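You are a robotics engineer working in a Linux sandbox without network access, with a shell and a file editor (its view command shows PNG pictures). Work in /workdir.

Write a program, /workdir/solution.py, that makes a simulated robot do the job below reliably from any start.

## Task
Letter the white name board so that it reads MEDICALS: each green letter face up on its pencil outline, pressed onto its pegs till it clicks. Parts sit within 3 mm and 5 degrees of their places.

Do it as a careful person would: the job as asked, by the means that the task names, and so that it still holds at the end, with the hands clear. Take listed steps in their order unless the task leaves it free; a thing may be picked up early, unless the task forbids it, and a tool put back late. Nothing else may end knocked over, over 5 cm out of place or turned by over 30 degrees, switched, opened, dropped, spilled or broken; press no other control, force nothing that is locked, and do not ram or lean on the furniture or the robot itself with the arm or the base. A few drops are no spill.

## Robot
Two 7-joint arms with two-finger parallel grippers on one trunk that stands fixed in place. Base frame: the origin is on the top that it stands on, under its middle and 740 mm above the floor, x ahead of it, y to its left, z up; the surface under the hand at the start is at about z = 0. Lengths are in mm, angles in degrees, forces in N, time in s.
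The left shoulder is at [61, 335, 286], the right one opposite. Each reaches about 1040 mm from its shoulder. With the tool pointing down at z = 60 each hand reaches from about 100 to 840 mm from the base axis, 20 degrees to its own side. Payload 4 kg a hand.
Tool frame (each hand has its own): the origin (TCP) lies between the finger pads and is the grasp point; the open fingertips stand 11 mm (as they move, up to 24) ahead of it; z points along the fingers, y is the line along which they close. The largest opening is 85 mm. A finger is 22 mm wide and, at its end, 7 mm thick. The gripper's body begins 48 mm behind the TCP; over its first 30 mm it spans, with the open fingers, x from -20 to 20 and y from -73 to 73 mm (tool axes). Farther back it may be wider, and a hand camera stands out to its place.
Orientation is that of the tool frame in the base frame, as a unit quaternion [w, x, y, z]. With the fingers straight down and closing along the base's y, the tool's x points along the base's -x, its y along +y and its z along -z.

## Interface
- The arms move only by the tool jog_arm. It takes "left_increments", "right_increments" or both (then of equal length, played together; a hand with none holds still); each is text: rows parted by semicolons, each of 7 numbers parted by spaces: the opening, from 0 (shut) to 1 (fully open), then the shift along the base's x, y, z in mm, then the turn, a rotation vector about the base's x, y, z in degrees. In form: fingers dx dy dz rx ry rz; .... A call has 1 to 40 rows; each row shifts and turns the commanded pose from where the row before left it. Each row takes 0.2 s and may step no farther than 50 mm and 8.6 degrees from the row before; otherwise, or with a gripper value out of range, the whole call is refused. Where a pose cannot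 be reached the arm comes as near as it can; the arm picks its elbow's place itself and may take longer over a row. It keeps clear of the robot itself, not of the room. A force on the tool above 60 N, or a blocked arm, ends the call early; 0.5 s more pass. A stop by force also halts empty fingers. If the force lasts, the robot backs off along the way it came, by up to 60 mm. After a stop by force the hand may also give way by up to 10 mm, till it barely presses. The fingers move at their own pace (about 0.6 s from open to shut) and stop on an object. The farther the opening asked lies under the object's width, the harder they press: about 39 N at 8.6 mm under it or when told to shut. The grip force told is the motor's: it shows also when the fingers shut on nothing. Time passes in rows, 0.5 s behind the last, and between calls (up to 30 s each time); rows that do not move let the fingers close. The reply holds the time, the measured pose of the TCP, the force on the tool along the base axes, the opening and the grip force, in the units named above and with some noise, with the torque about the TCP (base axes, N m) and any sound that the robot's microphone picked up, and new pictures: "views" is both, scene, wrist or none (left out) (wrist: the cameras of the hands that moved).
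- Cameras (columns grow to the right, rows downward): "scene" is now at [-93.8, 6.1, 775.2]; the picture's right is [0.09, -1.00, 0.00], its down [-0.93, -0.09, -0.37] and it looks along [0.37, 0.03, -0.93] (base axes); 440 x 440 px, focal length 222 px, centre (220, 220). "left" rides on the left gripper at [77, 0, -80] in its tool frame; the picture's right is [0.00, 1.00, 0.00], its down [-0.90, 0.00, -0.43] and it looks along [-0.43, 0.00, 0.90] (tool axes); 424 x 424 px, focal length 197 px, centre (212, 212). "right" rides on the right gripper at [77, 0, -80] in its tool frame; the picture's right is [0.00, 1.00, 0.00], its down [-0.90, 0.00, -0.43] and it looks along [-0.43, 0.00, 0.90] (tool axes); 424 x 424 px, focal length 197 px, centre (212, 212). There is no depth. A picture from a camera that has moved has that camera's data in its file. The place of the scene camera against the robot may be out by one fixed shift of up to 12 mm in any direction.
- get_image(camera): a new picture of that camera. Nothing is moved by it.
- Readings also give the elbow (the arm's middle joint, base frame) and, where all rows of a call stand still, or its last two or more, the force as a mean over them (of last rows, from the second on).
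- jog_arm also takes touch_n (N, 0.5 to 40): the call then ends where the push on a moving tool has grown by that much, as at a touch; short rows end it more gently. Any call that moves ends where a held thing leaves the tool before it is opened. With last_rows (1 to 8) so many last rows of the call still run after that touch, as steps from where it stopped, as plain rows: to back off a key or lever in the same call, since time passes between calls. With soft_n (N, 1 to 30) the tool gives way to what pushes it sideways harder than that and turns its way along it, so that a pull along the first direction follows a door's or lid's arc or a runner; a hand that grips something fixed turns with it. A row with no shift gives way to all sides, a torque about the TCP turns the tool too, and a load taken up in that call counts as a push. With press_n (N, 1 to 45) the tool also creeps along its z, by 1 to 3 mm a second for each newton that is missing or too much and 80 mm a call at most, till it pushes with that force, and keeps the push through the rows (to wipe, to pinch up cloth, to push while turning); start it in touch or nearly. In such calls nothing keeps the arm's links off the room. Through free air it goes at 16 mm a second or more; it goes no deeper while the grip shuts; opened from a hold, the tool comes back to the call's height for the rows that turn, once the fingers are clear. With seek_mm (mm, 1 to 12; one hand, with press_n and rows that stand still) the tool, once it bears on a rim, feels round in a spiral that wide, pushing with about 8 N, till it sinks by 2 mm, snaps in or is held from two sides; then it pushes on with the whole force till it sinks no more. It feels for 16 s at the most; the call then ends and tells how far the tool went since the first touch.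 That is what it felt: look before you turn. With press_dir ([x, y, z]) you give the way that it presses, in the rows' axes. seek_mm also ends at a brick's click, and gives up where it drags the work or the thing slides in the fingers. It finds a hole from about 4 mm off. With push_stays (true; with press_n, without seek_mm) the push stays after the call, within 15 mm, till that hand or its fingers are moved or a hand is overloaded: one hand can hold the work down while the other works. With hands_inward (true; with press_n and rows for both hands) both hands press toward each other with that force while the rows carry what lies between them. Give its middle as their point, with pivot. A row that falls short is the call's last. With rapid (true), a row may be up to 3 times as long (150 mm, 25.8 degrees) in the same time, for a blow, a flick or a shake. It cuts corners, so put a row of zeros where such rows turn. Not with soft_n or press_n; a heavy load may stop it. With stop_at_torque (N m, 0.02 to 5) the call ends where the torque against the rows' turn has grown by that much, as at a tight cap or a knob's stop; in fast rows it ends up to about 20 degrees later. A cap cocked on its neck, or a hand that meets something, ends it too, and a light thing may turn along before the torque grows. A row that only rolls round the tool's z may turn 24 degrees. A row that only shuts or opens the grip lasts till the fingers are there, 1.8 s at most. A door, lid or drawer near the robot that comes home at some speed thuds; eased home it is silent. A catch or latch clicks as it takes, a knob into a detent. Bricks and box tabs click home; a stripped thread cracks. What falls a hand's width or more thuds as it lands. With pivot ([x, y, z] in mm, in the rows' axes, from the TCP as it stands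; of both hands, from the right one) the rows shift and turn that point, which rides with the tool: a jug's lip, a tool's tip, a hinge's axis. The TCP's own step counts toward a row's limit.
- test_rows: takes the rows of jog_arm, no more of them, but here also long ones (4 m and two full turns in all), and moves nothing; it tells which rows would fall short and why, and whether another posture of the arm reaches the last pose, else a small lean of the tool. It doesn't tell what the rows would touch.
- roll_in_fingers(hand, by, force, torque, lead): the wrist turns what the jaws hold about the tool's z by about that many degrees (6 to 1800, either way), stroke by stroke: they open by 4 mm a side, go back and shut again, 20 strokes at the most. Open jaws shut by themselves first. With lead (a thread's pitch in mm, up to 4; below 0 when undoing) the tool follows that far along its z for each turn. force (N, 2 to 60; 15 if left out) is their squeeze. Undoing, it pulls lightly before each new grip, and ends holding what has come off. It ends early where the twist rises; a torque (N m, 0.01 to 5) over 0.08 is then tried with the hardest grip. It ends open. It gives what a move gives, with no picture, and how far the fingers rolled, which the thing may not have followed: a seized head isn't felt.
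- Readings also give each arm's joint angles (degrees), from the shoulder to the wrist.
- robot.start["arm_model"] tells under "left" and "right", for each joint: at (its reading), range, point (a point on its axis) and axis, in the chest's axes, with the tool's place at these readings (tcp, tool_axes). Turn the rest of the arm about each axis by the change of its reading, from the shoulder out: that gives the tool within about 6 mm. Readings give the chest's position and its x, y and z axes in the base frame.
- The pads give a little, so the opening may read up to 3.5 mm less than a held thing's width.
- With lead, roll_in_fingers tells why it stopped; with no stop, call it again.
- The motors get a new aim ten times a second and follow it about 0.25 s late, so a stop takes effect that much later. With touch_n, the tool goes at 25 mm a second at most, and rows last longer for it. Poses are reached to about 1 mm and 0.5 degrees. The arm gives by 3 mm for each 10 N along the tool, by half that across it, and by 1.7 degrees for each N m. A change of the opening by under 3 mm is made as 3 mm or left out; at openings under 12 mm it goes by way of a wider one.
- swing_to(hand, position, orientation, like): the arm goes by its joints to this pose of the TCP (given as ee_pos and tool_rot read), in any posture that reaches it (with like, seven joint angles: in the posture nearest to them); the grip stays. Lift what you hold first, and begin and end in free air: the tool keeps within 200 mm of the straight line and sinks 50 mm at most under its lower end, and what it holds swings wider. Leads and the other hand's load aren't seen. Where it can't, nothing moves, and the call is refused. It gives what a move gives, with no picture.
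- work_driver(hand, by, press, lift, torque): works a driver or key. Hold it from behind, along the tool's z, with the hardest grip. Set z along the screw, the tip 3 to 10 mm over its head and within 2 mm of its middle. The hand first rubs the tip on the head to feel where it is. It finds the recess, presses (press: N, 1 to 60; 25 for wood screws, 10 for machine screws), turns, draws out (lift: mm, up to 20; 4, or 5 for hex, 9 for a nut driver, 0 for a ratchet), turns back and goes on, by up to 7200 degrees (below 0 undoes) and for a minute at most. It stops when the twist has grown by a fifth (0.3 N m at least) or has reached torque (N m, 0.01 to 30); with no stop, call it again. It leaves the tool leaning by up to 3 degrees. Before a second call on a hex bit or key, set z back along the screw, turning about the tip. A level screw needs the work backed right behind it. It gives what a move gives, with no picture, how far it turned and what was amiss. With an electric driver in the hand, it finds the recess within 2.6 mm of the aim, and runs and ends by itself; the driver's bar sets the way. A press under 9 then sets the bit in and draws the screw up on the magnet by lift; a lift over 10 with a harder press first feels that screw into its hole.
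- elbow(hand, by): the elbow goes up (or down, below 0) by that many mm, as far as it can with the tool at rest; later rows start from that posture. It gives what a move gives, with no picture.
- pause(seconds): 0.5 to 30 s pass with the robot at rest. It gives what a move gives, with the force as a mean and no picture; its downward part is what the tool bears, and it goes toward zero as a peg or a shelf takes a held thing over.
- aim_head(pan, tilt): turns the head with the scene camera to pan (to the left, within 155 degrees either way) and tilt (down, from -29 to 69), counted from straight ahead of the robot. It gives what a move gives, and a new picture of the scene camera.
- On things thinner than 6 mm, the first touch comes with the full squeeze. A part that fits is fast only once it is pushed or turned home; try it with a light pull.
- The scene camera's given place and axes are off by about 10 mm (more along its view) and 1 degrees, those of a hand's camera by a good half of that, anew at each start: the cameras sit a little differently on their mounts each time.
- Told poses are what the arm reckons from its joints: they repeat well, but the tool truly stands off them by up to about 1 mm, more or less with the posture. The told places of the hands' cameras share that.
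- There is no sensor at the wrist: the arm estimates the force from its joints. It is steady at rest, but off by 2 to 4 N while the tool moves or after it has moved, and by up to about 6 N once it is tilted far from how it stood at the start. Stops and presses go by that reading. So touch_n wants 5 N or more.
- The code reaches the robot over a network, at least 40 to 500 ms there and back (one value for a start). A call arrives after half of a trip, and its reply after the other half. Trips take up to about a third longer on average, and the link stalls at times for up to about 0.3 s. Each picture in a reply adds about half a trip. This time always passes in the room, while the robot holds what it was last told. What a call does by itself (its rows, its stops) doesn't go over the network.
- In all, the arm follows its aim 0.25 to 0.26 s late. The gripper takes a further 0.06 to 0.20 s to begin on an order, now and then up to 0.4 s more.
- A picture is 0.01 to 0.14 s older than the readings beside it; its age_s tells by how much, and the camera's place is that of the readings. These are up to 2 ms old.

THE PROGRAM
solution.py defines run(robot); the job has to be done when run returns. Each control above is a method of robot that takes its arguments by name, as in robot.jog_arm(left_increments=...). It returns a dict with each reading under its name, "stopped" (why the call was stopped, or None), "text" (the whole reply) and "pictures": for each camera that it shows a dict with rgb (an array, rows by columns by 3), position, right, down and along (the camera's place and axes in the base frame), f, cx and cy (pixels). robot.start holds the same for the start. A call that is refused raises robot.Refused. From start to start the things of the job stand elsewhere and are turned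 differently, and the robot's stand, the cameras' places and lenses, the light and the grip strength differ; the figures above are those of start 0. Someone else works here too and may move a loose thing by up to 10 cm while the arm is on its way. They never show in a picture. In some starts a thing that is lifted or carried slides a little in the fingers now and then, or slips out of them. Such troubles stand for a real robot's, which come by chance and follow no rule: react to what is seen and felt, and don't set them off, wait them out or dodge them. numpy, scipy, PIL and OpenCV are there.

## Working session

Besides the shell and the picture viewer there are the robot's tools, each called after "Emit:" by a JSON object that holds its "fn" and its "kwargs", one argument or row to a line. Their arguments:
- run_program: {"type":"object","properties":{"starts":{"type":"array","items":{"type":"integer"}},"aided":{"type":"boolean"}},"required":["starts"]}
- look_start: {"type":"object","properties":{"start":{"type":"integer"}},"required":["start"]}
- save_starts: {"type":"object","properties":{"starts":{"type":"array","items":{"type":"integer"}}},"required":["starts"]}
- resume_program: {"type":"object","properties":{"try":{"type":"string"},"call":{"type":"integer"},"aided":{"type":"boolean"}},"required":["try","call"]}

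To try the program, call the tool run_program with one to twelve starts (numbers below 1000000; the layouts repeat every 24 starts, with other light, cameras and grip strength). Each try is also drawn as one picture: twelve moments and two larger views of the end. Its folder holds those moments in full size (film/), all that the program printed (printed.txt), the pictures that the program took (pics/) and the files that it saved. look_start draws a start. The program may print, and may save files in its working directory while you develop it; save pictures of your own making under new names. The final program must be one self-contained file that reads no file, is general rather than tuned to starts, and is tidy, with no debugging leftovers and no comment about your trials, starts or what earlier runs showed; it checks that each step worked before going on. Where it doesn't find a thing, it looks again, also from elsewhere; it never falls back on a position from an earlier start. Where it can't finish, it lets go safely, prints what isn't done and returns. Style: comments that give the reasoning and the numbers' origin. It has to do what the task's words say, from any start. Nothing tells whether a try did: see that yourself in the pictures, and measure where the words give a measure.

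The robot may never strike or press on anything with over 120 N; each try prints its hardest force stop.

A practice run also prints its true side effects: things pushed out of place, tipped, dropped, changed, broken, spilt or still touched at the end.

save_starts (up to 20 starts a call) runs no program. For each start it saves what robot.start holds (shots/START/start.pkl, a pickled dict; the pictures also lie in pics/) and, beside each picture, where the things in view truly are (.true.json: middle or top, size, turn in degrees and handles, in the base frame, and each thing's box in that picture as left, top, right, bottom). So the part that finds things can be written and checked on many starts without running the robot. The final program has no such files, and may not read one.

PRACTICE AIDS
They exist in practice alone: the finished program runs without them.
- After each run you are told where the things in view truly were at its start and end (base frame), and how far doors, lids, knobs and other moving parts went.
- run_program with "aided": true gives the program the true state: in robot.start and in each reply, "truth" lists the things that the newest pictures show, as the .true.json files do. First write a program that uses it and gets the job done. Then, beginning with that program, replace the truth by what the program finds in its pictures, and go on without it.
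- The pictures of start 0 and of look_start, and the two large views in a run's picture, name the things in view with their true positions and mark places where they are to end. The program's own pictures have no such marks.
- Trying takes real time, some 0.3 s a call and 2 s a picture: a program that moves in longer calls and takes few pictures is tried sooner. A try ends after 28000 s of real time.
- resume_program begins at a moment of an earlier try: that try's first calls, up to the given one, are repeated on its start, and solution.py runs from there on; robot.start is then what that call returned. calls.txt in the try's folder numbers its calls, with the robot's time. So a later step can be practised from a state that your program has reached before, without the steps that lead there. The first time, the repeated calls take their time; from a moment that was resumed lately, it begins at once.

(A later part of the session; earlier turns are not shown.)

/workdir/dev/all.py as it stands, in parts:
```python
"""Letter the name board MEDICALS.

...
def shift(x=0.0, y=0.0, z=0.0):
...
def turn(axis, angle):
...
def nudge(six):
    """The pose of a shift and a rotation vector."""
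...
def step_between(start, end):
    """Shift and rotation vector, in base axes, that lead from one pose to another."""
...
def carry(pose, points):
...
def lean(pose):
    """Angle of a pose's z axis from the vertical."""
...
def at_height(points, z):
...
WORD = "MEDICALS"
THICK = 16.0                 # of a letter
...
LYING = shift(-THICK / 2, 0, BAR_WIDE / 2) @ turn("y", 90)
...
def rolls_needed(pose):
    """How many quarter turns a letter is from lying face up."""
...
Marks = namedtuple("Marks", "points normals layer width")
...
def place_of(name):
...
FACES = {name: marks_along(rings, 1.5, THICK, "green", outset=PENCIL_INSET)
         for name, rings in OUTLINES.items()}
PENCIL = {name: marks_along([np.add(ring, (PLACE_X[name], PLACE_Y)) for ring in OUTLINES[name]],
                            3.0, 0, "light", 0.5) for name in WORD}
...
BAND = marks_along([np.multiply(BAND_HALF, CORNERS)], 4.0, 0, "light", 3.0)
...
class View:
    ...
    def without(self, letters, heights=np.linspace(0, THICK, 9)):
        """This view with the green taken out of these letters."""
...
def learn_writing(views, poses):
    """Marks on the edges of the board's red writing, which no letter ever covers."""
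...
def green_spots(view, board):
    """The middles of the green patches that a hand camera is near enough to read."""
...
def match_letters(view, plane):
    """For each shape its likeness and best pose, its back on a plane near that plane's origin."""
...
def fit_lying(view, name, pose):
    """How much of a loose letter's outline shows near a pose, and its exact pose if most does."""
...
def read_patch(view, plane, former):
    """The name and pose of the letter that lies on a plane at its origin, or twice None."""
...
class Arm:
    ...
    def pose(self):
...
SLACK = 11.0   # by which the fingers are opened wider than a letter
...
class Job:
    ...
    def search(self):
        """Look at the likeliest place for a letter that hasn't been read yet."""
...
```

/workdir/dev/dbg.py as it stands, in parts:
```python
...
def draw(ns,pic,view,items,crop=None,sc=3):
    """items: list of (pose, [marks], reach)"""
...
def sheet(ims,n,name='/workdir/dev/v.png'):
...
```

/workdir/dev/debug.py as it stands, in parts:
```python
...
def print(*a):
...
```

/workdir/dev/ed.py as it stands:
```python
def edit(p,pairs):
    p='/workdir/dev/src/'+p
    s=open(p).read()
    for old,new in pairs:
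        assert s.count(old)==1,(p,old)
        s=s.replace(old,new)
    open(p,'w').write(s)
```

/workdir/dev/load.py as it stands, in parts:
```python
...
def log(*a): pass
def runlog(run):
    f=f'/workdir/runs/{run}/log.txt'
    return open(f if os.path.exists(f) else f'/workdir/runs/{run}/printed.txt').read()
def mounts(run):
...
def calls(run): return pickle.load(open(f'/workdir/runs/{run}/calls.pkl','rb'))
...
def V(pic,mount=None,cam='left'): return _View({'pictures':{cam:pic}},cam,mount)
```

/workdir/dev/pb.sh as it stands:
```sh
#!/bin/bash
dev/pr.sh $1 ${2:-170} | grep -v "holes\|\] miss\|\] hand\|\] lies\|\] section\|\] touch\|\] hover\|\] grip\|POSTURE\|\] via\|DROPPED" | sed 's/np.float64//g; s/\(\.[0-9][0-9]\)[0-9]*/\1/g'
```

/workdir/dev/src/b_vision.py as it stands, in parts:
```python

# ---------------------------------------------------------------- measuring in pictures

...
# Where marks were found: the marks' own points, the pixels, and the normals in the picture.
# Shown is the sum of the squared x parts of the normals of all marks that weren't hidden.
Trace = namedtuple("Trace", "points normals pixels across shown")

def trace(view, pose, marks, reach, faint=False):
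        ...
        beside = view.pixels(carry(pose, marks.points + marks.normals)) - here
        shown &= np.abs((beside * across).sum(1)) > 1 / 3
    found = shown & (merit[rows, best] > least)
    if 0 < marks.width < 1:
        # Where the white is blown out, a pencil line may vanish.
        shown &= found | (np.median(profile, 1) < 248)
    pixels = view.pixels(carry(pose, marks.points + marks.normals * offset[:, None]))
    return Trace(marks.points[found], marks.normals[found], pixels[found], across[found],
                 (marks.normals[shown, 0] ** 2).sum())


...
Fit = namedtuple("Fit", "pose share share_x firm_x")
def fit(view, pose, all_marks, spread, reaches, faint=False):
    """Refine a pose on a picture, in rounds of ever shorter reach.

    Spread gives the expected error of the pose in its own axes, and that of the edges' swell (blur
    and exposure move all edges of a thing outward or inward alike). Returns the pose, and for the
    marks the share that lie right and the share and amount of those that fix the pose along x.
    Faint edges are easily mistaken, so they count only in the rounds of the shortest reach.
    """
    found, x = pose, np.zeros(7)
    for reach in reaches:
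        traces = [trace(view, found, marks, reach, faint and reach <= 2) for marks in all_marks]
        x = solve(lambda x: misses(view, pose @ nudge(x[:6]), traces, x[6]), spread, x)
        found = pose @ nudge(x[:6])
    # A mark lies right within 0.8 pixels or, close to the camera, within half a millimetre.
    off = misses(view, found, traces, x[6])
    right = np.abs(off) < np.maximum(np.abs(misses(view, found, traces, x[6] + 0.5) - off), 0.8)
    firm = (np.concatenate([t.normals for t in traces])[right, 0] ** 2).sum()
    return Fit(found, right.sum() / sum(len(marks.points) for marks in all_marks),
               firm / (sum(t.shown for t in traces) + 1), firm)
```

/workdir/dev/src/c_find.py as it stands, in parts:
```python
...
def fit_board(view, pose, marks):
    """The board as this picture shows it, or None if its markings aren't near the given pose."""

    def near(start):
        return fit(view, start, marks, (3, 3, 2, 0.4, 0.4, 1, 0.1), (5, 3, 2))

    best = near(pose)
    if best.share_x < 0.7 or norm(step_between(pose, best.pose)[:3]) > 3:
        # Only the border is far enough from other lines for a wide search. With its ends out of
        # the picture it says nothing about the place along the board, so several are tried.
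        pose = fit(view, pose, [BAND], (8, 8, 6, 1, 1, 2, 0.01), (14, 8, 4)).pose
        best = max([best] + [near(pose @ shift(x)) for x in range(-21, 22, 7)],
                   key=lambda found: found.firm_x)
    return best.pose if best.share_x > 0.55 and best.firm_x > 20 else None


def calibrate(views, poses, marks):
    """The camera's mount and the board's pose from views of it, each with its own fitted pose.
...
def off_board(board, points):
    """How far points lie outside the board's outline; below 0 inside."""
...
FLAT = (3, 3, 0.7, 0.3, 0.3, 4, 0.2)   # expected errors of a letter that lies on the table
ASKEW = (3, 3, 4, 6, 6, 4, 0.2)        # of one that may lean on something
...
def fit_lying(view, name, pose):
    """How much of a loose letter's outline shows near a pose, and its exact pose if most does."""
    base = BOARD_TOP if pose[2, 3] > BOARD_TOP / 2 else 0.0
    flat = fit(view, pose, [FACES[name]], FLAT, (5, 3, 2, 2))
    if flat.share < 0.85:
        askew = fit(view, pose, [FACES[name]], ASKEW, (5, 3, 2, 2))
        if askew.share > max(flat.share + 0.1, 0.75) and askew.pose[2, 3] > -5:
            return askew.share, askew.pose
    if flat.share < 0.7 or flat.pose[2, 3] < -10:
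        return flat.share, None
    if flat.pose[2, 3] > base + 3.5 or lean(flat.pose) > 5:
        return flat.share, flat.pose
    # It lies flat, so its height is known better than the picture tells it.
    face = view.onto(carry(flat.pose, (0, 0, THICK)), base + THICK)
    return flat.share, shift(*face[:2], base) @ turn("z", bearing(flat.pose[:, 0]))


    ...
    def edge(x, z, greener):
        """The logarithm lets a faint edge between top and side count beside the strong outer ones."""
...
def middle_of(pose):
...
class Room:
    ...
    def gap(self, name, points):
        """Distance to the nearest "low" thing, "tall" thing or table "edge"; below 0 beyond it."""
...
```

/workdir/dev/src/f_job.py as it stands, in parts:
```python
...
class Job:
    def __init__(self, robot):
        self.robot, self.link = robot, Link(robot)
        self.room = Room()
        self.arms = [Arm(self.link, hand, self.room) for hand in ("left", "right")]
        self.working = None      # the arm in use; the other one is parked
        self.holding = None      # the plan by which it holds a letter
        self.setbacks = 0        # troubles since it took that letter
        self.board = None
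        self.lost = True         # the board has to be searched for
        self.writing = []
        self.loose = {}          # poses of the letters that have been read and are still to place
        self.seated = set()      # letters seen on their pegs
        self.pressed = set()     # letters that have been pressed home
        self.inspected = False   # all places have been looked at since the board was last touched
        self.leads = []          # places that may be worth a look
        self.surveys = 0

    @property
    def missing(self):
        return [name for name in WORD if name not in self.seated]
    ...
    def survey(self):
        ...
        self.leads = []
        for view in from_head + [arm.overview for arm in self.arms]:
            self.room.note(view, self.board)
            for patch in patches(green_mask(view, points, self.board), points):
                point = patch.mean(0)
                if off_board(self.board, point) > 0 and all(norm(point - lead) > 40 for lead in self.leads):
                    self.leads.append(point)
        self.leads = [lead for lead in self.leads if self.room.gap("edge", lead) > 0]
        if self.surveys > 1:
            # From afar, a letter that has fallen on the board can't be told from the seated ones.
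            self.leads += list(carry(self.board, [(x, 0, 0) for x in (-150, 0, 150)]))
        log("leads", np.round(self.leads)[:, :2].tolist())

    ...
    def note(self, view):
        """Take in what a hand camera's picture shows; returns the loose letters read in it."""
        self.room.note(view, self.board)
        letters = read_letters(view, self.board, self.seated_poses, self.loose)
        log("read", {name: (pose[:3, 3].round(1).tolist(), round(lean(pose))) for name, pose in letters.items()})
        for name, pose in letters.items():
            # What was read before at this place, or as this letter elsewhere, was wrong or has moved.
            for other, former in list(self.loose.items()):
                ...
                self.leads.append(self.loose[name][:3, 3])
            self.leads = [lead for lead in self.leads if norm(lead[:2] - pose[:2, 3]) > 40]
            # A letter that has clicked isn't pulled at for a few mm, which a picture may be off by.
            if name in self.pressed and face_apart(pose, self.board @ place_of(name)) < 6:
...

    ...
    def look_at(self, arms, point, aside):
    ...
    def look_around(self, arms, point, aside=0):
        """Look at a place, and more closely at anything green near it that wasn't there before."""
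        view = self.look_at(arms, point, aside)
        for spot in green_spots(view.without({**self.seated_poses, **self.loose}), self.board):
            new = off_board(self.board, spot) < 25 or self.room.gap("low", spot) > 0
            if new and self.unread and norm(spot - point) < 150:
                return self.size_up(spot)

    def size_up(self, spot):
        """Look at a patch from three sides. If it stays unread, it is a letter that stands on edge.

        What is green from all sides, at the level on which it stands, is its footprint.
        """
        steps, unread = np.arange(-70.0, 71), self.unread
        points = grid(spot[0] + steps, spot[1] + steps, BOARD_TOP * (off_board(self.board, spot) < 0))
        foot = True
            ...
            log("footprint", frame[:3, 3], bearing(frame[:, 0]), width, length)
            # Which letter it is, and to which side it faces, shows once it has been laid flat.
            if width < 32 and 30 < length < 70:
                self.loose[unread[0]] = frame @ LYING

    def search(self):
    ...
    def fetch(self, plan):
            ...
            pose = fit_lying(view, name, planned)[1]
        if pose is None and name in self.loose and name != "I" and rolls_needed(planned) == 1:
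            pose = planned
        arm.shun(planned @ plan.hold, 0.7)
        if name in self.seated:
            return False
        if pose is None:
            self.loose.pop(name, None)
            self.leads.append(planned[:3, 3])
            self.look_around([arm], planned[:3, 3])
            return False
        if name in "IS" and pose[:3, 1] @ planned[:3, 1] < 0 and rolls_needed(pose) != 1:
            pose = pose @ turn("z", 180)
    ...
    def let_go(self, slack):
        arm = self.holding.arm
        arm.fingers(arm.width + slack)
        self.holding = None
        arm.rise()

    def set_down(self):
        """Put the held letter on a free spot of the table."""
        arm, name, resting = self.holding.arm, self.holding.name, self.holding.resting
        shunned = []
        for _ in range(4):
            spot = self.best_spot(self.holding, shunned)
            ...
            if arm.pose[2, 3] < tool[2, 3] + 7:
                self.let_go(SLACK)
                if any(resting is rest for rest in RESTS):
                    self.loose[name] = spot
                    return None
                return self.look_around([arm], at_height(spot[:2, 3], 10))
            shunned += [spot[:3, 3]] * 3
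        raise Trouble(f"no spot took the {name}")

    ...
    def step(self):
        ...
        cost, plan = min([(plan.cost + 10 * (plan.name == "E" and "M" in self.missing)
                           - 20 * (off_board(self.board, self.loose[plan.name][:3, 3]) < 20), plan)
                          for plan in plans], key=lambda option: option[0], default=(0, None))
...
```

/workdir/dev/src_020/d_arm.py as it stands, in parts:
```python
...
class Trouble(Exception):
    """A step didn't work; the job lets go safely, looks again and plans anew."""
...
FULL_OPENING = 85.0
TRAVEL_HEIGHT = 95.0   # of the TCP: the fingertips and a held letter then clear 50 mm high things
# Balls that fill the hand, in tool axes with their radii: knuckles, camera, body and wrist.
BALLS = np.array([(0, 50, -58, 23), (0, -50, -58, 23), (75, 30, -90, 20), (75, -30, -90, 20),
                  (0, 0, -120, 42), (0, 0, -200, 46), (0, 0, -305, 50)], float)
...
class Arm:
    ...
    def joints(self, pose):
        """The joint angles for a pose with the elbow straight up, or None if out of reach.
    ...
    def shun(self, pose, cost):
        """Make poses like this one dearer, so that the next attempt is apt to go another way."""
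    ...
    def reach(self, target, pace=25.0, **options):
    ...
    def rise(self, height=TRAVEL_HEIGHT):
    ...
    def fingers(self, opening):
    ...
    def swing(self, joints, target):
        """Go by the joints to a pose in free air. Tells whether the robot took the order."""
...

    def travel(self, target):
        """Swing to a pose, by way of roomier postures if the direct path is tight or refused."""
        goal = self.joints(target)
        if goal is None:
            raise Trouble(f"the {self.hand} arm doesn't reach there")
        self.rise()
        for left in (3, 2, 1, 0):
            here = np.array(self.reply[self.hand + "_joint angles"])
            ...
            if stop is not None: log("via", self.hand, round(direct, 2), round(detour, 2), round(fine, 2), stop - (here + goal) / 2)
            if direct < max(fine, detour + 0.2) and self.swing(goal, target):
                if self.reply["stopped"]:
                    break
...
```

View /workdir/dev/v.png

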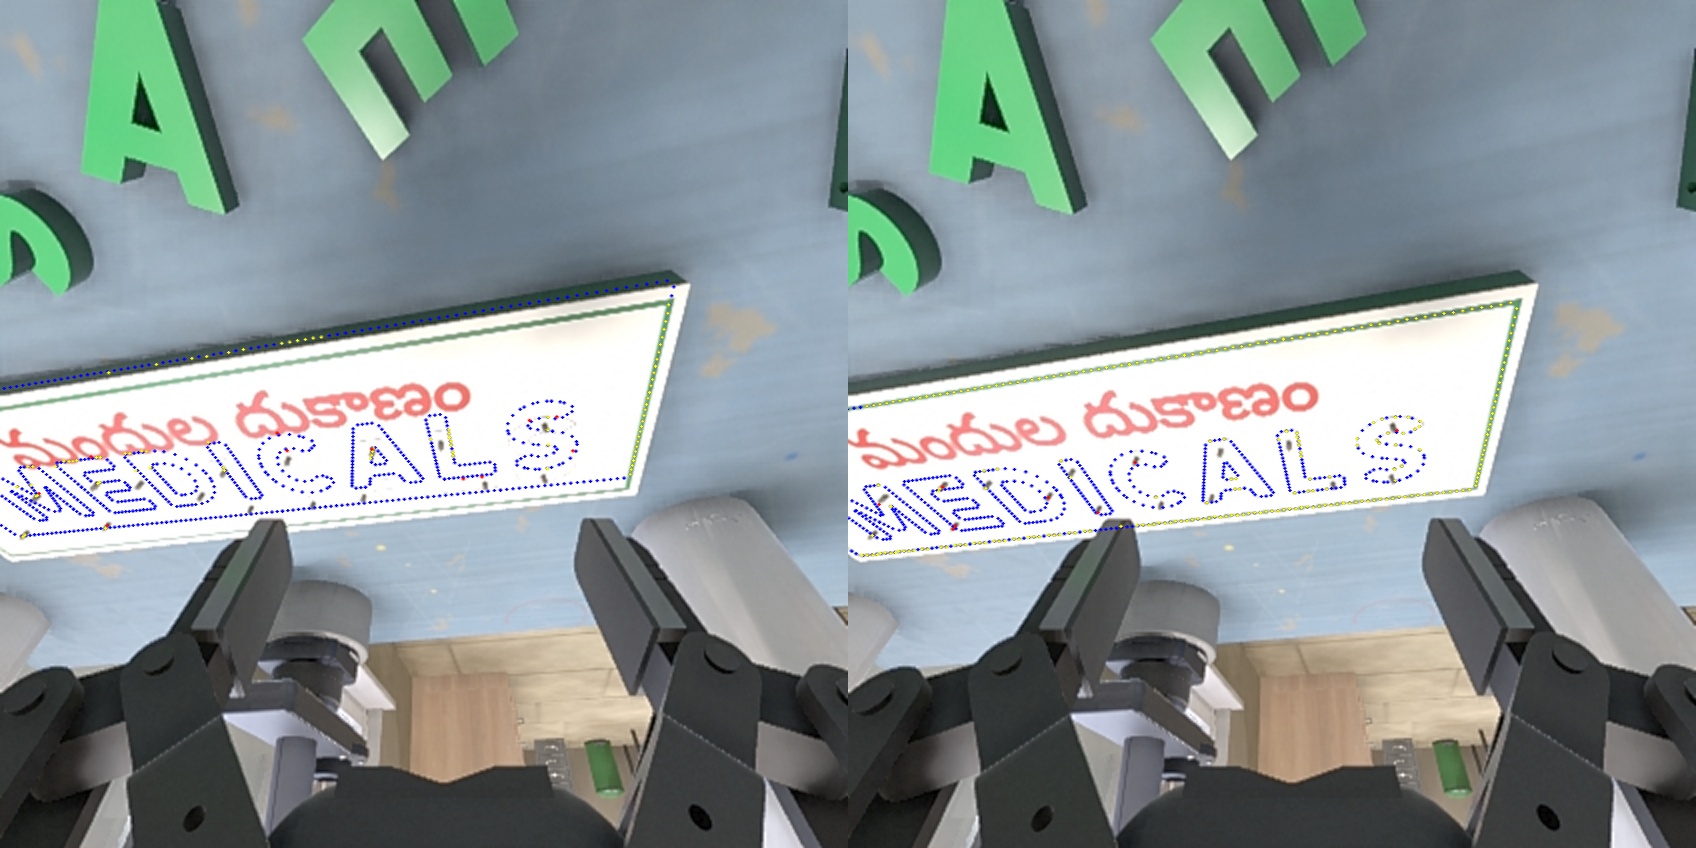

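```bash
cd /workdir; cat dev/t34.py dev/mkboard.py; grep -n "share_x\|firm_x\|\.shown" dev/src/*.py
```

```text
exec(open('dev/load.py').read())
D=pickle.load(open('dev/boards13.pkl','rb'))
rng=np.random.default_rng(0)
good=[];bad=[];fails=[]
for k,(run,pic,mount,board,marks,miss) in enumerate(D):
    cal=np.allclose(mount,np.eye(4))
    if not (cal or k%3==0 or run.endswith(('31','52','51'))): continue
    v=V(pic,None if cal else mount); marks=[Marks(*m) for m in marks]
    pose=fit_board(v,board,marks)
    how=0
    if pose is None:
        g=guess_board(v,board[:2,3],130); how=1
        pose=None if g is None else fit_board(v,g,marks)
    if pose is None:
        f=fit(v,board,marks,(3,3,2,.4,.4,1,.1),(5,3,2))
        fails.append((k,run,cal,round(v.camera[2,3]),len(miss),np.array(f[1:]))); continue
    f=fit(v,pose,marks,(3,3,2,.4,.4,1,.1),(5,3,2))
    d=step_between(board,f.pose)
    good.append((f.share_x,f.firm_x,len(miss),v.camera[2,3],norm(d[:3]),k,how,cal))
    for _ in range(2):
        dx=rng.choice([-1,1])*rng.uniform(6,30)
        g=fit(v,f.pose@shift(dx),marks,(3,3,2,.4,.4,1,.1),(5,3,2))
        if norm(step_between(f.pose,g.pose)[:3])>1.5: bad.append((g.share_x,g.firm_x,len(miss),v.camera[2,3],dx,k))
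good=np.array(good);bad=np.array(bad)
for f in fails: print(f)
print(good[np.argsort(good[:,0])][:12]); print(np.percentile(good[:,0],[5,25,50]),np.sort(good[:,1])[:8]); print(good[good[:,6]>0])
print(bad[np.argsort(-bad[:,0])][:8])
exec(open('dev/load.py').read())
import replay as rp
out=[]
for run in sys.argv[1:]:
    C=calls(run)
    text=open(f'runs/{run}/solution.py').read().split('# ================= development only')[0]
    text=text.replace('''        pose = fit_board(view, self.board, self.board_marks(), False)
''','''        HOOK(view, self.board, self.board_marks(), self.missing)
        pose = fit_board(view, self.board, self.board_marks(), False)
''',1).replace('class View:','class View0:').replace('def trace(','''class View(View0):
    def __init__(s,p,m=np.eye(4)): View0.__init__(s,p,m); s.pic=p
import builtins
HOOK=builtins.HOOK
def trace(''',1)
    import builtins
    builtins.HOOK=lambda v,b,m,miss: out.append((run,v.pic,v.mount.copy(),b.copy(),[tuple(x) for x in m],list(miss)))
    open('/tmp/s.py','w').write(text)
    try: rp.replay(run,len(C),'/tmp/s.py')
    except AssertionError as e: print(run,'diverged',e)
    print(run,len(out))
pickle.dump(out,open('dev/boards.pkl','wb'))
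dev/src/b_vision.py:162:Fit = namedtuple("Fit", "pose share share_x firm_x")
dev/src/b_vision.py:183:               firm / (sum(t.shown for t in traces) + 1), firm)
dev/src/c_find.py:53:    if best.share_x < 0.7 or norm(step_between(pose, best.pose)[:3]) > 3:
dev/src/c_find.py:58:                   key=lambda found: found.firm_x)
dev/src/c_find.py:59:    return best.pose if best.share_x > 0.55 and best.firm_x > 20 else None
dev/src/c_find.py:390:        log("hand", name, "%.2f %.2f %.2f" % (found.share, found.share_x, shows.mean()), step_between(np.eye(4), inv(letter @ frame) @ found.pose))
dev/src/c_find.py:391:        if found.share > needed and found.share_x > 0.8 and norm(step_between(expected, found.pose)) < most:
```

```bash
cd /workdir; cat > /tmp/e.py <<'E'
exec(open('/workdir/dev/ed.py').read())
edit('b_vision.py',[('''# Shown is the sum of the squared x parts of the normals of all marks that weren't hidden.
''','''# Shown holds the sums of the squared x and y parts of the normals of all marks that weren't hidden.
'''),
('''(marks.normals[shown, 0] ** 2).sum())''','''(marks.normals[shown, :2] ** 2).sum(0))'''),
('''Fit = namedtuple("Fit", "pose share share_x firm_x")''','''Fit = namedtuple("Fit", "pose share share_x share_y firm_x")'''),
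('''    and exposure move all edges of a thing outward or inward alike). Returns the pose, and for the
    marks the share that lie right and the share and amount of those that fix the pose along x.
''','''    and exposure move all edges of a thing outward or inward alike). Returns the pose and the share
    of the marks that lie right: of all, and of the unhidden ones that fix it along x and along y.
'''),
('''    firm = (np.concatenate([t.normals for t in traces])[right, 0] ** 2).sum()
    return Fit(found, right.sum() / sum(len(marks.points) for marks in all_marks),
               firm / (sum(t.shown for t in traces) + 1), firm)''','''    firm = (np.concatenate([t.normals for t in traces])[right, :2] ** 2).sum(0)
    return Fit(found, right.sum() / sum(len(marks.points) for marks in all_marks),
               *firm / (sum(t.shown for t in traces) + 1), firm[0])''')])
E
python3 /tmp/e.py
cat > dev/mkboard2.py <<'E'
exec(open('dev/load.py').read())
out=[]
for run in sorted(os.listdir('runs')):
    if run<'018' or not os.path.exists(f'runs/{run}/log.txt'): continue
    C=calls(run); M={}; writing=[]; last=[]
    for line in runlog(run).split('\n'):
        m=re.match(r'\[(\d+) t\d+\] (board|BOARD) (.*)',line)
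        if m:
            i=int(m[1]); h=C[i][1]['camera']; T={}
            for q in C[:i+1]:
                if isinstance(q[2],dict): T.update({t['name']:t for t in q[2].get('truth') or []})
            b=T['name board']; board=shift(*b['centre'][:2],18)@turn('z',b['yaw'])
            L={k_[7:].upper():t for k_,t in T.items() if k_.startswith('letter')}
            seated=[n for n,t in L.items() if norm(np.subtract(t['centre'],carry(board@place_of(n),(0,0,8))))<4]
            p=C[i][2]['pictures'][h]
            out.append((run,i,p,M.get(h),board,[tuple(w) for w in writing],[n for n in WORD if n not in seated],m[3]=='None')); last.append((p,board))
        m=re.search(r'calibrated (\w+) \[([^\]]*)\] \[([^\]]*)\] (\S+)',line)
        if m and float(m[4])<.8:
            M[m[1]]=nudge(np.array(m[2].split(),float)); B=nudge(np.array(m[3].split(),float))
            if not writing:
                vs=[V(p,M[m[1]]) for p,_ in last[-3:]]; writing=[learn_writing(vs,[B]*3)]
    print(run,len(out),flush=True)
pickle.dump(out,open('dev/boards2.pkl','wb'))
E
python3 dev/mkboard2.py | tail -1
cat > dev/t43.py <<'E'
exec(open('dev/load.py').read())
D=pickle.load(open('dev/boards2.pkl','rb')); rng=np.random.default_rng(0)
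G=[];B=[]
near=lambda v,p,m: fit(v,p,m,(3,3,2,.4,.4,1,.1),(5,3,2))
for k,(run,i,p,mount,board,w,miss,none) in enumerate(D):
    if mount is not None and k%5: continue
    v=V(p,mount); marks=[BAND]+[Marks(*x) for x in w]+[PENCIL[n] for n in miss]
    fs=[near(v,board@shift(x,y),marks) for x,y in ([(0,0)] if mount is not None else [(0,0),(6,0),(-6,0),(0,6),(0,-6),(6,6),(-6,-6),(6,-6),(-6,6)])]
    f=max(fs,key=lambda f:f.share); f=near(v,f.pose,marks)
    G.append((f.share_x,f.share_y,f.firm_x,k,mount is None,len(w)))
    for _ in range(3):
        d=rng.choice([-1,1])*rng.uniform(6,20)
        g=near(v,f.pose@shift(rng.normal(),d),marks)
        if norm(step_between(f.pose,g.pose)[:3])>2: B.append((g.share_x,g.share_y,g.firm_x,k,mount is None,d))
G=np.array(G);B=np.array(B)
print(len(G));print(G[np.argsort(G[:,1])][:12]);print(G[np.argsort(G[:,0])][:8]);print(np.percentile(G[:,:2],[5,25,50],axis=0))
B=B[(B[:,0]>.55)&(B[:,2]>20)];print(len(B));print(B[np.argsort(-B[:,1])][:12])
E
time python3 dev/t43.py
```

```text
022_start77 1099
326
[[   0.71    0.55   64.63  515.      0.      1.  ]
 [   0.68    0.6    89.15 1055.      0.      1.  ]
 [   0.81    0.67   98.5   900.      0.      1.  ]
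 [   0.76    0.67   78.69  560.      0.      1.  ]
 [   0.8     0.68   85.79  205.      0.      1.  ]
 [   0.43    0.68   77.6  1085.      0.      1.  ]
 [   0.84    0.69   99.29  300.      0.      1.  ]
 [   0.85    0.7   160.25 1075.      1.      1.  ]
 [   0.58    0.71   64.01 1095.      0.      1.  ]
 [   0.82    0.72  114.09  170.      0.      1.  ]
 [   0.72    0.72  177.87 1030.      1.      1.  ]
 [   0.64    0.73   75.59  115.      0.      1.  ]]
[[   0.32    0.77   57.35  221.      1.      0.  ]
 [   0.43    0.68   77.6  1085.      0.      1.  ]
 [   0.58    0.71   64.01 1095.      0.      1.  ]
 [   0.6     0.88  151.74  111.      1.      1.  ]
 [   0.62    0.87  192.61  399.      1.      1.  ]
 [   0.63    0.83   97.96  440.      0.      1.  ]
 [   0.63    0.75  126.96 1074.      1.      1.  ]
 [   0.64    0.93  131.37 1080.      0.      1.  ]]
[[0.67 0.75]
 [0.81 0.86]
 [0.87 0.9 ]]
47
[[   0.68    0.4    31.99  470.      0.     12.34]
 [   0.66    0.4    31.09  470.      0.     10.79]
 [   0.67    0.35   84.65  400.      1.      6.28]
 [   0.56    0.27  101.12 1070.      0.      7.14]
 [   0.76    0.21   91.9   159.      1.    -14.21]
 [   0.76    0.21   93.9   159.      1.    -16.03]
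 [   0.74    0.2    65.96  544.      1.    -15.48]
 [   0.73    0.2   123.21  548.      1.    -18.61]
 [   0.57    0.2    42.49  546.      1.    -17.19]
 [   0.64    0.19   42.49  546.      1.    -15.88]
 [   0.69    0.17  112.49  547.      1.      6.49]
 [   0.58    0.17  153.95  157.      1.    -17.52]]
real	4m24.783s
user	4m21.400s
sys	0m0.438s
```

```bash
cd /workdir; grep -H "\] via" runs/018*/log.txt runs/021*/log.txt runs/022_start7[2467]/log.txt | awk '{ if ($6>1.0) print }' | cut -c1-130; grep -H "\] via" runs/018*/log.txt | wc -l
```

```text
runs/021_start57/log.txt:[103 t230] via left inf 9.0 0.3 [-20. -24.   0. -20.   0.  44.   0.]
runs/021_start57/log.txt:[169 t375] via right 30.0 7.34 0.5 [  0. -24.   0.   0.   0.  24.   0.]
runs/021_start57/log.txt:[331 t749] via right 30.04 7.34 0.5 [  0. -24.   0.   0.   0.  24.   0.]
runs/021_start57/log.txt:[370 t840] via right inf 2.08 0.3 [  0. -24.   0.  20.   0.   4.   0.]
runs/022_start74/log.txt:[424 t951] via right inf 10.16 0.3 [ 20. -24.   0. -20.   0.  44.   0.]
runs/022_start74/log.txt:[432 t973] via right inf 1.66 0.3 [ 20. -24.   0.   0.   0.  24.   0.]
runs/022_start77/log.txt:[95 t233] via right inf 1.74 0.3 [  0. -24.   0. -20.   0.  44.   0.]
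37
```

```bash
cd /workdir; cat > /tmp/q.py <<'E'
exec(open('dev/load.py').read())
C=calls('022_start37'); M=mounts('022_start37')
board=shift(166,24,18)@turn('z',98)
seated={n:board@place_of(n) for n in 'MEDCAL'}
ims=[]
for i in (383,385):
    h=C[i][1]['camera']; p=C[i][2]['pictures'][h]; v=V(p,M[h]).without(seated)
    for spot in green_spots(v,board):
        pl=shift(*spot[:2],0)
        m=match_letters(v,pl)[:3]
        print(i,spot,[(round(l,2),n,round(fit_lying(v,n,q)[0],2)) for l,n,q in m])
        n,pose=read_patch(v,pl,None)
        if n: print(n,pose[:3,3],lean(pose)); ims.append(draw(globals(),p,v,[(pose,[FACES[n]],2)],sc=2))
sheet(ims,2)
E
python3 /tmp/q.py
```

```text
383 [ 608.53 -137.59   16.  ] [(np.float32(0.53), 'L', np.float64(0.39)), (np.float32(0.52), 'l', np.float64(0.44)), (np.float32(0.51), 'C', np.float64(0.82))]
C [ 602.64 -122.21   44.61] 22.44165202632247
385 [ 608.63 -137.77   16.  ] [(np.float32(0.53), 'L', np.float64(0.4)), (np.float32(0.52), 'l', np.float64(0.44)), (np.float32(0.5), 'C', np.float64(0.8))]
C [ 600.25 -119.99   48.9 ] 21.070571303319507
```

View /workdir/dev/v.png

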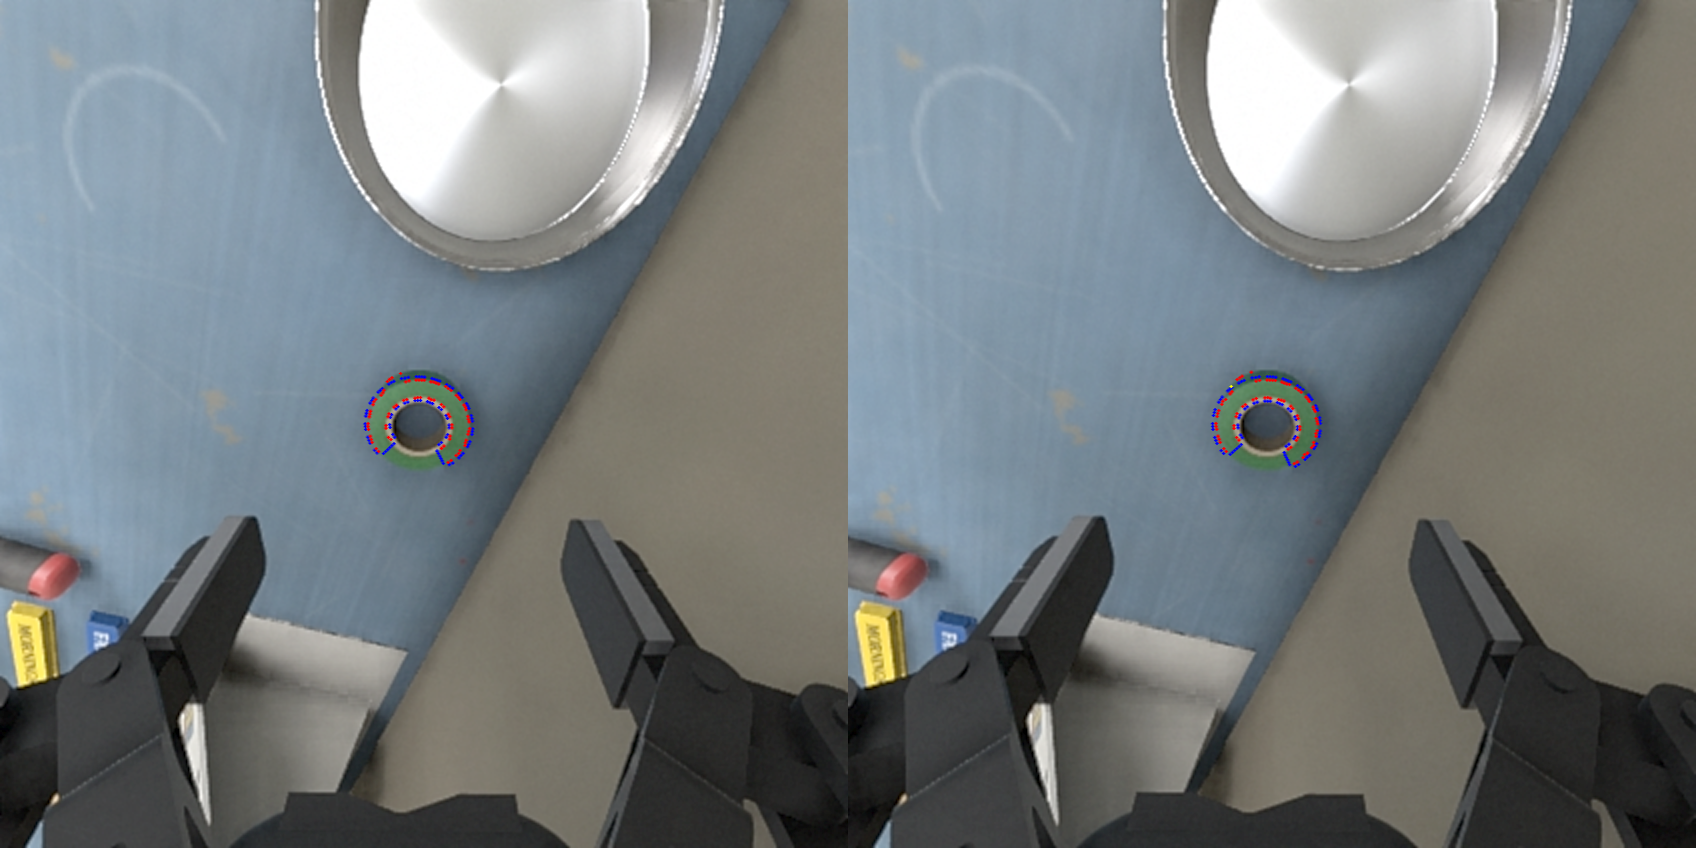

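```bash
cd /workdir; cat > /tmp/e.py <<'E'
exec(open('/workdir/dev/ed.py').read())
edit('c_find.py',[('''    best = near(pose)
    if best.share_x < 0.7 or norm(step_between(pose, best.pose)[:3]) > 3:
        # Only the border is far enough from other lines for a wide search. With its ends out of
        # the picture it says nothing about the place along the board, so several are tried.
        pose = fit(view, pose, [BAND], (8, 8, 6, 1, 1, 2, 0.01), (14, 8, 4)).pose
        best = max([best] + [near(pose @ shift(x)) for x in range(-21, 22, 7)],
                   key=lambda found: found.firm_x)
    return best.pose if best.share_x > 0.55 and best.firm_x > 20 else None
''','''    best = near(pose)
    if min(best.share_x, best.share_y) < 0.7 or norm(step_between(pose, best.pose)[:3]) > 3:
        # Only the border is far enough from other lines for a wide search, though the board's dark
        # side can pass for it. With its ends out of the picture it says nothing about the place
        # along the board. Hence several starts are tried, first across the board and then along it.
        pose = max((fit(view, pose @ shift(0, y), [BAND], (8, 8, 6, 1, 1, 2, 0.01), (14, 8, 4))
                    for y in (0, -12, 12)), key=lambda found: found.share).pose
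        best = max([best] + [near(pose @ shift(x)) for x in range(-21, 22, 7)],
                   key=lambda found: found.firm_x * (found.share_y > 0.5))
    return best.pose if best.share_x > 0.55 and best.share_y > 0.5 and best.firm_x > 20 else None
'''),
('''    flat = fit(view, pose, [FACES[name]], FLAT, (5, 3, 2, 2))
    if flat.share < 0.85:
        askew = fit(view, pose, [FACES[name]], ASKEW, (5, 3, 2, 2))
        if askew.share > max(flat.share + 0.1, 0.75) and askew.pose[2, 3] > -5:
            return askew.share, askew.pose
    if flat.share < 0.7 or flat.pose[2, 3] < -10:
        return flat.share, None
''','''    # At the highest it lies on another letter. A larger ring, like a roll of tape, would fit as a
    # C that floats above that.
    highest = base + THICK + 4
    flat = fit(view, pose, [FACES[name]], FLAT, (5, 3, 2, 2))
    if flat.share < 0.85:
        askew = fit(view, pose, [FACES[name]], ASKEW, (5, 3, 2, 2))
        if askew.share > max(flat.share + 0.1, 0.75) and -5 < askew.pose[2, 3] < highest:
            return askew.share, askew.pose
    if flat.share < 0.7 or not -10 < flat.pose[2, 3] < highest:
        return flat.share, None
''')])
edit('d_arm.py',[('''    def travel(self, target):
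        """Swing to a pose, by way of roomier postures if the direct path is tight or refused."""
        goal = self.joints(target)
        if goal is None:
            raise Trouble(f"the {self.hand} arm doesn't reach there")
        self.rise()
''','''    def travel(self, target, lifted=False):
        """Swing to a pose, by way of roomier postures if the direct path is tight or refused."""
        goal = self.joints(target)
        if goal is None:
            self.shun(target, 8)
            raise Trouble(f"the {self.hand} arm doesn't reach there")
        self.rise(DETOUR_HEIGHT if lifted else TRAVEL_HEIGHT)
'''),
('''            if direct < max(fine, detour + 0.2) and self.swing(goal, target):
''','''            if min(direct, detour) > fine + 0.7 and not lifted:
                # Every way is tight or sags, so the swing is made higher up.
                self.travel(shift(z=max(DETOUR_HEIGHT - target[2, 3], 0)) @ target, lifted=True)
                return self.reach(target)
            if direct < max(fine, detour + 0.2) and self.swing(goal, target):
'''),
('''TRAVEL_HEIGHT = 95.0   # of the TCP: the fingertips and a held letter then clear 50 mm high things
''','''TRAVEL_HEIGHT = 95.0   # of the TCP: the fingertips and a held letter then clear 50 mm high things
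DETOUR_HEIGHT = TRAVEL_HEIGHT + 60   # a swing sinks by 50 mm at most
''')])
edit('f_job.py',[
('''        self.leads = []          # places that may be worth a look
''','''        self.leads = []          # places that may be worth a look
        self.greenery = []       # green things that were there from the first and aren't letters
        self.released = {}       # where each letter has last left the fingers
        self.trusted = set()     # letters to be gripped where they were seen, even if unread then
'''),
('''        if self.surveys > 1:
            # From afar''','''        if self.surveys == 1:
            self.greenery = list(self.leads)
        else:
            # From afar'''),
('''            self.leads = [lead for lead in self.leads if norm(lead[:2] - pose[:2, 3]) > 40]
''','''            for points in (self.leads, self.greenery):
                points[:] = [point for point in points if norm(point[:2] - pose[:2, 3]) > 40]
'''),
('''        """Look at a place, and more closely at anything green near it that wasn't there before."""
        view = self.look_at(arms, point, aside)
        for spot in green_spots(view.without({**self.seated_poses, **self.loose}), self.board):
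            new = off_board(self.board, spot) < 25 or self.room.gap("low", spot) > 0
            if new and self.unread and norm(spot - point) < 150:
                return self.size_up(spot)

    def size_up(self, spot):
        """Look at a patch from three sides. If it stays unread, it is a letter that stands on edge.

        What is green from all sides, at the level on which it stands, is its footprint.
        """
        steps, unread = np.arange(-70.0, 71), self.unread
''','''        """Look at a place, and more closely at a green patch that may be a fallen letter."""
        view = self.look_at(arms, point, aside)
        spots = [spot for spot in green_spots(view.without({**self.seated_poses, **self.loose}), self.board)
                 if norm(spot - point) < 120 and all(norm(spot - old) > 45 for old in self.greenery)]
        # A letter that falls from the height of travel may bounce and roll for 150 mm.
        fallen = [(norm(spot - self.released[name]), name, spot)
                  for name in self.unread if name in self.released for spot in spots]
        distance, name, spot = min(fallen, key=lambda option: option[0], default=(np.inf, 0, 0))
        if distance < 150:
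            self.size_up(name, spot)

    def size_up(self, name, spot):
        """Look at a fallen letter from three sides. If it stays unread, it stands on edge or leans.

        What is green from all sides, at the level on which it stands, is its footprint.
        """
        steps, unread = np.arange(-70.0, 71), self.unread
'''),
('''            # Which letter it is, and to which side it faces, shows once it has been laid flat.
            if width < 32 and 30 < length < 70:
                self.loose[unread[0]] = frame @ LYING
''','''            # To which side it faces shows once it has been laid flat.
            if width < 32 and 30 < length < 70 and norm(frame[:2, 3] - spot[:2]) < 40:
                self.loose[name] = frame @ LYING
                self.trusted.add(name)
'''),
('''        if pose is None and name in self.loose and name != "I" and rolls_needed(planned) == 1:
            pose = planned
        arm.shun(planned @ plan.hold, 0.7)
        if name in self.seated:
            return False
        if pose is None:
            self.loose.pop(name, None)
            self.leads.append(planned[:3, 3])
            self.look_around([arm], planned[:3, 3])
            return False
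''','''        if pose is None and name in self.loose and name in self.trusted:
            pose = planned
        self.trusted.discard(name)
        arm.shun(planned @ plan.hold, 0.7)
        if name in self.seated:
            return False
        if pose is None:
            self.loose.pop(name, None)
            self.leads.append(planned[:3, 3])
            self.look_around([arm], planned[:3, 3])
            # If it is still there, something has only hidden it or run together with it.
            if name in self.loose and norm(middle_of(self.loose[name]) - middle_of(planned)) < 6:
                self.trusted.add(name)
            return False
'''),
('''        arm = self.holding.arm
        arm.fingers(arm.width + slack)
        self.holding = None
        arm.rise()
''','''        arm = self.holding.arm
        arm.fingers(arm.width + slack)
        self.note_release()
        arm.rise()

    def note_release(self):
        """The fingers are empty now. Returns the place below them, where the letter should be."""
        plan, self.holding = self.holding, None
        self.released[plan.name] = at_height(plan.arm.pose[:2, 3], 10)
'''),
('''            self.let_go(SLACK)
        self.holding = None
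        below = at_height(arm.pose[:2, 3], 10)
        self.leads.append(below)
        self.look_around([arm], below)
''','''            self.let_go(SLACK)
        else:
            self.note_release()
        self.leads.append(self.released[plan.name])
        self.look_around([arm], self.released[plan.name])
'''),
('''                return self.look_around([arm], at_height(spot[:2, 3], 10))''','''                self.leads.append(self.released[name])
                return self.look_around([arm], self.released[name])'''),
('''                           - 20 * (off_board(self.board, self.loose[plan.name][:3, 3]) < 20), plan)''',
'''                           - 8 * (off_board(self.board, self.loose[plan.name][:3, 3]) < 0), plan)'''),
('''        """The fingers are empty now. Returns the place below them, where the letter should be."""
''','''        """The fingers are empty now, and their letter should be somewhere below them."""
'''),
])
E
python3 /tmp/e.py; dev/pb.sh 022_start74 150 | sed -n '/^\[3[89][0-9]/,$p' | head -50;  dev/pb.sh 022_start73 150 | sed -n '/^\[2[0-9][0-9]/,$p' | head -70
```

```text
[381 t862] down [ 0.18  0.76 41.8  -0.08 -0.48 -0.14]
[381 t862] spot [425. 100.   0.] 80.0
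[386 t873] down [-0.07  0.42 42.1  -0.14 -0.01  0.15]
Trouble: no spot took the M
[387 t874] spot [500.  25.   0.] 20.0
[392 t884] down [ 0.08  0.56 41.9  -0.09 -0.39 -0.13]
[392 t884] spot [575. -50.   0.] 40.0
[397 t893] down [ 0.55  0.16 42.   -0.04 -0.56 -0.29]
[397 t893] spot [ 575. -125.    0.] 0.0
[402 t901] down [ 0.7   0.5  41.9  -0.06 -0.26  0.1 ]
[402 t901] spot [ 550. -200.    0.] -19.99
[407 t908] down [-0.12 -0.16 42.1   0.03  0.04 -0.07]
Trouble: no spot took the M
[408 t909] spot [ 575. -150.    0.] 40.0
   #410 swing_to {'stopped': 'stopped (right hand): the held thing left the tool
Trouble: the right hand lost its letter
[418 t933] read {'M': ([569.6, -148.9, 16.0], 180)}
[418 t933] PLAN M right 0.01 Grip(x=(-0.0), y=(0.0), heading=90, width=(51.74), pressing=inf) False tilt 38
[421 t943] read {'M': ([569.5, -150.4, 16.0], 180)}
[424 t951] spot [583.83 -17.59  42.67] -230.00
[430 t970] down [ 0.2   0.4   1.6  -0.07  0.27 -0.01]
[436 t985] read {'M': ([567.5, -29.7, 0.0], 0)}
[445 t1008] read {'M': ([567.2, -30.1, 0.0], 0)}
[445 t1008] footprint [637.12 -89.45   0.  ] 180.0 11.0 30.0
[445 t1008] PLAN M left 3.48 Grip(x=18, y=0, heading=180, width=54, pressing=2) True tilt 0
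[449 t1019] read {'M': ([567.9, -29.0, 0.0], 0)}
   #464 jog_arm {'heard': 'snap'}
[473 t1061] read {'I': ([383.4, -76.2, 6.2], 90)}
[473 t1061] PLAN I left 3.02 Grip(x=0, y=0, heading=0, width=54, pressing=inf) False tilt 60
[476 t1067] read {'I': ([384.2, -77.3, 6.2], 90)}
[479 t1074] spot [525. -25.   0.] -19.99
[485 t1090] down [-0.09 -0.12  1.81  0.12 -0.22 -0.21]
[487 t1093] PLAN I left 0.08 Grip(x=0, y=0, heading=0, width=54, pressing=0) True tilt 0
[491 t1102] read {'I': ([523.6, -25.1, 0.0], 0)}
   #504 jog_arm {'heard': 'snap'}
The board reads MEDICALS.
[201 t403] PLAN L left 0.87 Grip(x=-9, y=0, heading=180, width=54, pressing=0) True tilt 0
[204 t407] read {'L': ([334.8, 378.0, 0.0], 0)}
   #219 jog_arm {'heard': 'snap'}
[226 t443] read {'D': ([552.0, 321.9, 0.0], 0)}
[226 t443] PLAN D left 0.7 Grip(x=-7, y=0, heading=180, width=54, pressing=0) True tilt 0
[229 t452] read {'D': ([552.2, 322.3, 0.0], 0)}
   DROP at [440.9, 70.8, 95.1]
Trouble: the left hand lost its letter
[237 t476] read {'D': ([447.2, 78.9, 0.0], 0)}
[237 t476] PLAN D left 0.7 Grip(x=-7, y=0, heading=180, width=54, pressing=0) True tilt 0
[240 t480] read {'D': ([447.4, 78.9, 0.0], 0)}
   DROP at [373.8, 21.2, 95.4]
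Trouble: the left hand lost its letter
[248 t498] read {'D': ([371.6, 26.3, 0.0], 0)}
[248 t498] PLAN D right 0.71 Grip(x=-7, y=0, heading=0, width=54, pressing=0) True tilt 0
[252 t508] read {'D': ([372.5, 26.2, 0.0], 0)}
   #264 jog_arm {'heard': 'snap'}
[268 t537] PLAN I right 4.2 Grip(x=0, y=0, heading=0, width=54, pressing=inf) False tilt 60
[274 t546] read {'I': ([443.0, -173.5, 6.2], 90)}
[274 t546] PLAN I right 4.9 Grip(x=0, y=0, heading=0, width=54, pressing=inf) False tilt 60
[280 t554] read {'I': ([443.1, -173.0, 6.2], 90)}
[280 t554] PLAN I right 5.6 Grip(x=0, y=0, heading=0, width=54, pressing=inf) False tilt 60
[286 t563] read {'I': ([443.4, -172.8, 6.2], 90)}
[286 t563] PLAN I right 6.0 Grip(x=0, y=0, heading=0, width=54, pressing=inf) False tilt 90
[289 t568] read {'I': ([443.8, -173.1, 6.2], 90)}
[292 t575] spot [ 467.   -175.      6.25] 0.0
[296 t584] down [ 0.1   0.3   0.55 -0.11 -0.   -0.23]
[298 t587] PLAN I right 0.0 Grip(x=0, y=0, heading=0, width=54, pressing=inf) False tilt 60
[301 t592] read {'I': ([467.7, -177.1, 6.2], 90)}
[304 t599] spot [ 600. -175.    0.] 40.0
   DROP at [619.2, -2.6, 171.1]
Trouble: the right hand lost its letter
[310 t616] read {'I': ([642.8, -19.8, 16.0], 180)}
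[310 t616] PLAN I right 0.33 Grip(x=0, y=0, heading=180, width=54, pressing=0) False tilt 38
[313 t622] read {'I': ([642.6, -20.5, 16.0], 180)}
[316 t630] spot [530.63  34.75  42.5 ] -120.00
   DROP at [605.3, 19.9, 82.4]
Trouble: the right hand lost its letter
[338 t682] leads [[272.0, -510.0], [682.0, -99.0], [332.0, -59.0], [338.0, -11.0], [655.0, 34.0], [350.0, 80.0], [357.0, 131.0], [367.0, 183.0], [372.
[372 t744] read {'I': ([608.9, 48.9, 6.2], 90)}
[372 t744] PLAN I right 6.08 Grip(x=0, y=0, heading=0, width=54, pressing=inf) False tilt 90
[375 t754] read {'I': ([606.4, 34.0, 6.2], 90)}
[375 t754] PLAN I left 6.65 Grip(x=0, y=0, heading=0, width=54, pressing=inf) False tilt 90
[379 t765] read {'I': ([603.6, 36.9, 6.2], 90)}
Trouble: the left hand didn't get where it was sent
[391 t785] leads [[272.0, -511.0], [681.0, -100.0], [331.0, -61.0], [338.0, -13.0], [651.0, 31.0], [350.0, 80.0], [356.0, 132.0], [366.0, 183.0], [372
[411 t810] read {'I': ([604.5, 46.8, 6.2], 90)}
[411 t810] PLAN I left 6.22 Grip(x=0, y=0, heading=180, width=54, pressing=inf) False tilt -90
[414 t815] read {'I': ([609.6, 40.8, 6.2], 90)}
Trouble: the left hand didn't get where it was sent
[420 t827] read {'I': ([604.4, 44.4, 6.2], 90)}
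[420 t827] PLAN I left 7.03 Grip(x=0, y=0, heading=180, width=54, pressing=inf) False tilt -70
[423 t831] read {'I': ([623.8, 57.4, 6.2], 90)}
[423 t831] PLAN I left 0.71 Grip(x=0, y=0, heading=0, width=54, pressing=inf) False tilt 60
[426 t834] read {'I': ([612.6, 51.2, 6.2], 90)}
[426 t834] PLAN I left 7.2 Grip(x=0, y=0, heading=0, width=54, pressing=inf) False tilt 70
[439 t873] read {'I': ([607.4, 35.3, 6.2], 90)}
[439 t873] PLAN I left 7.23 Grip(x=0, y=0, heading=0, width=54, pressing=inf) False tilt 70
[442 t878] read {'I': ([602.7, 34.1, 6.2], 90)}
Trouble: the left hand didn't get where it was sent
[448 t894] read {'I': ([613.4, 55.9, 6.2], 90)}
[448 t894] PLAN I right 1.09 Grip(x=0, y=0, heading=0, width=54, pressing=inf) False tilt 60
[452 t907] read {'I': ([628.1, 58.0, 6.2], 90)}
[452 t907] PLAN I right 1.19 Grip(x=0, y=0, heading=0, width=54, pressing=inf) False tilt 60
[468 t943] footprint [638.54 -87.88   0.  ] 180.0 11.0 32.0
[468 t943] PLAN I right 0.6 Grip(x=0, y=0, heading=0, width=54, pressing=inf) False tilt 60
[483 t980] footprint [638.32 -89.77   0.  ] 180.0 11.0 31.0
[483 t980] PLAN I left 1.05 Grip(x=0, y=0, heading=0, width=54, pressing=inf) False tilt 60
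[496 t1024] read {'I': ([606.1, 33.3, 6.2], 90)}
[496 t1024] PLAN I right 7.34 Grip(x=0, y=0, heading=0, width=54, pressing=inf) False tilt 90
```

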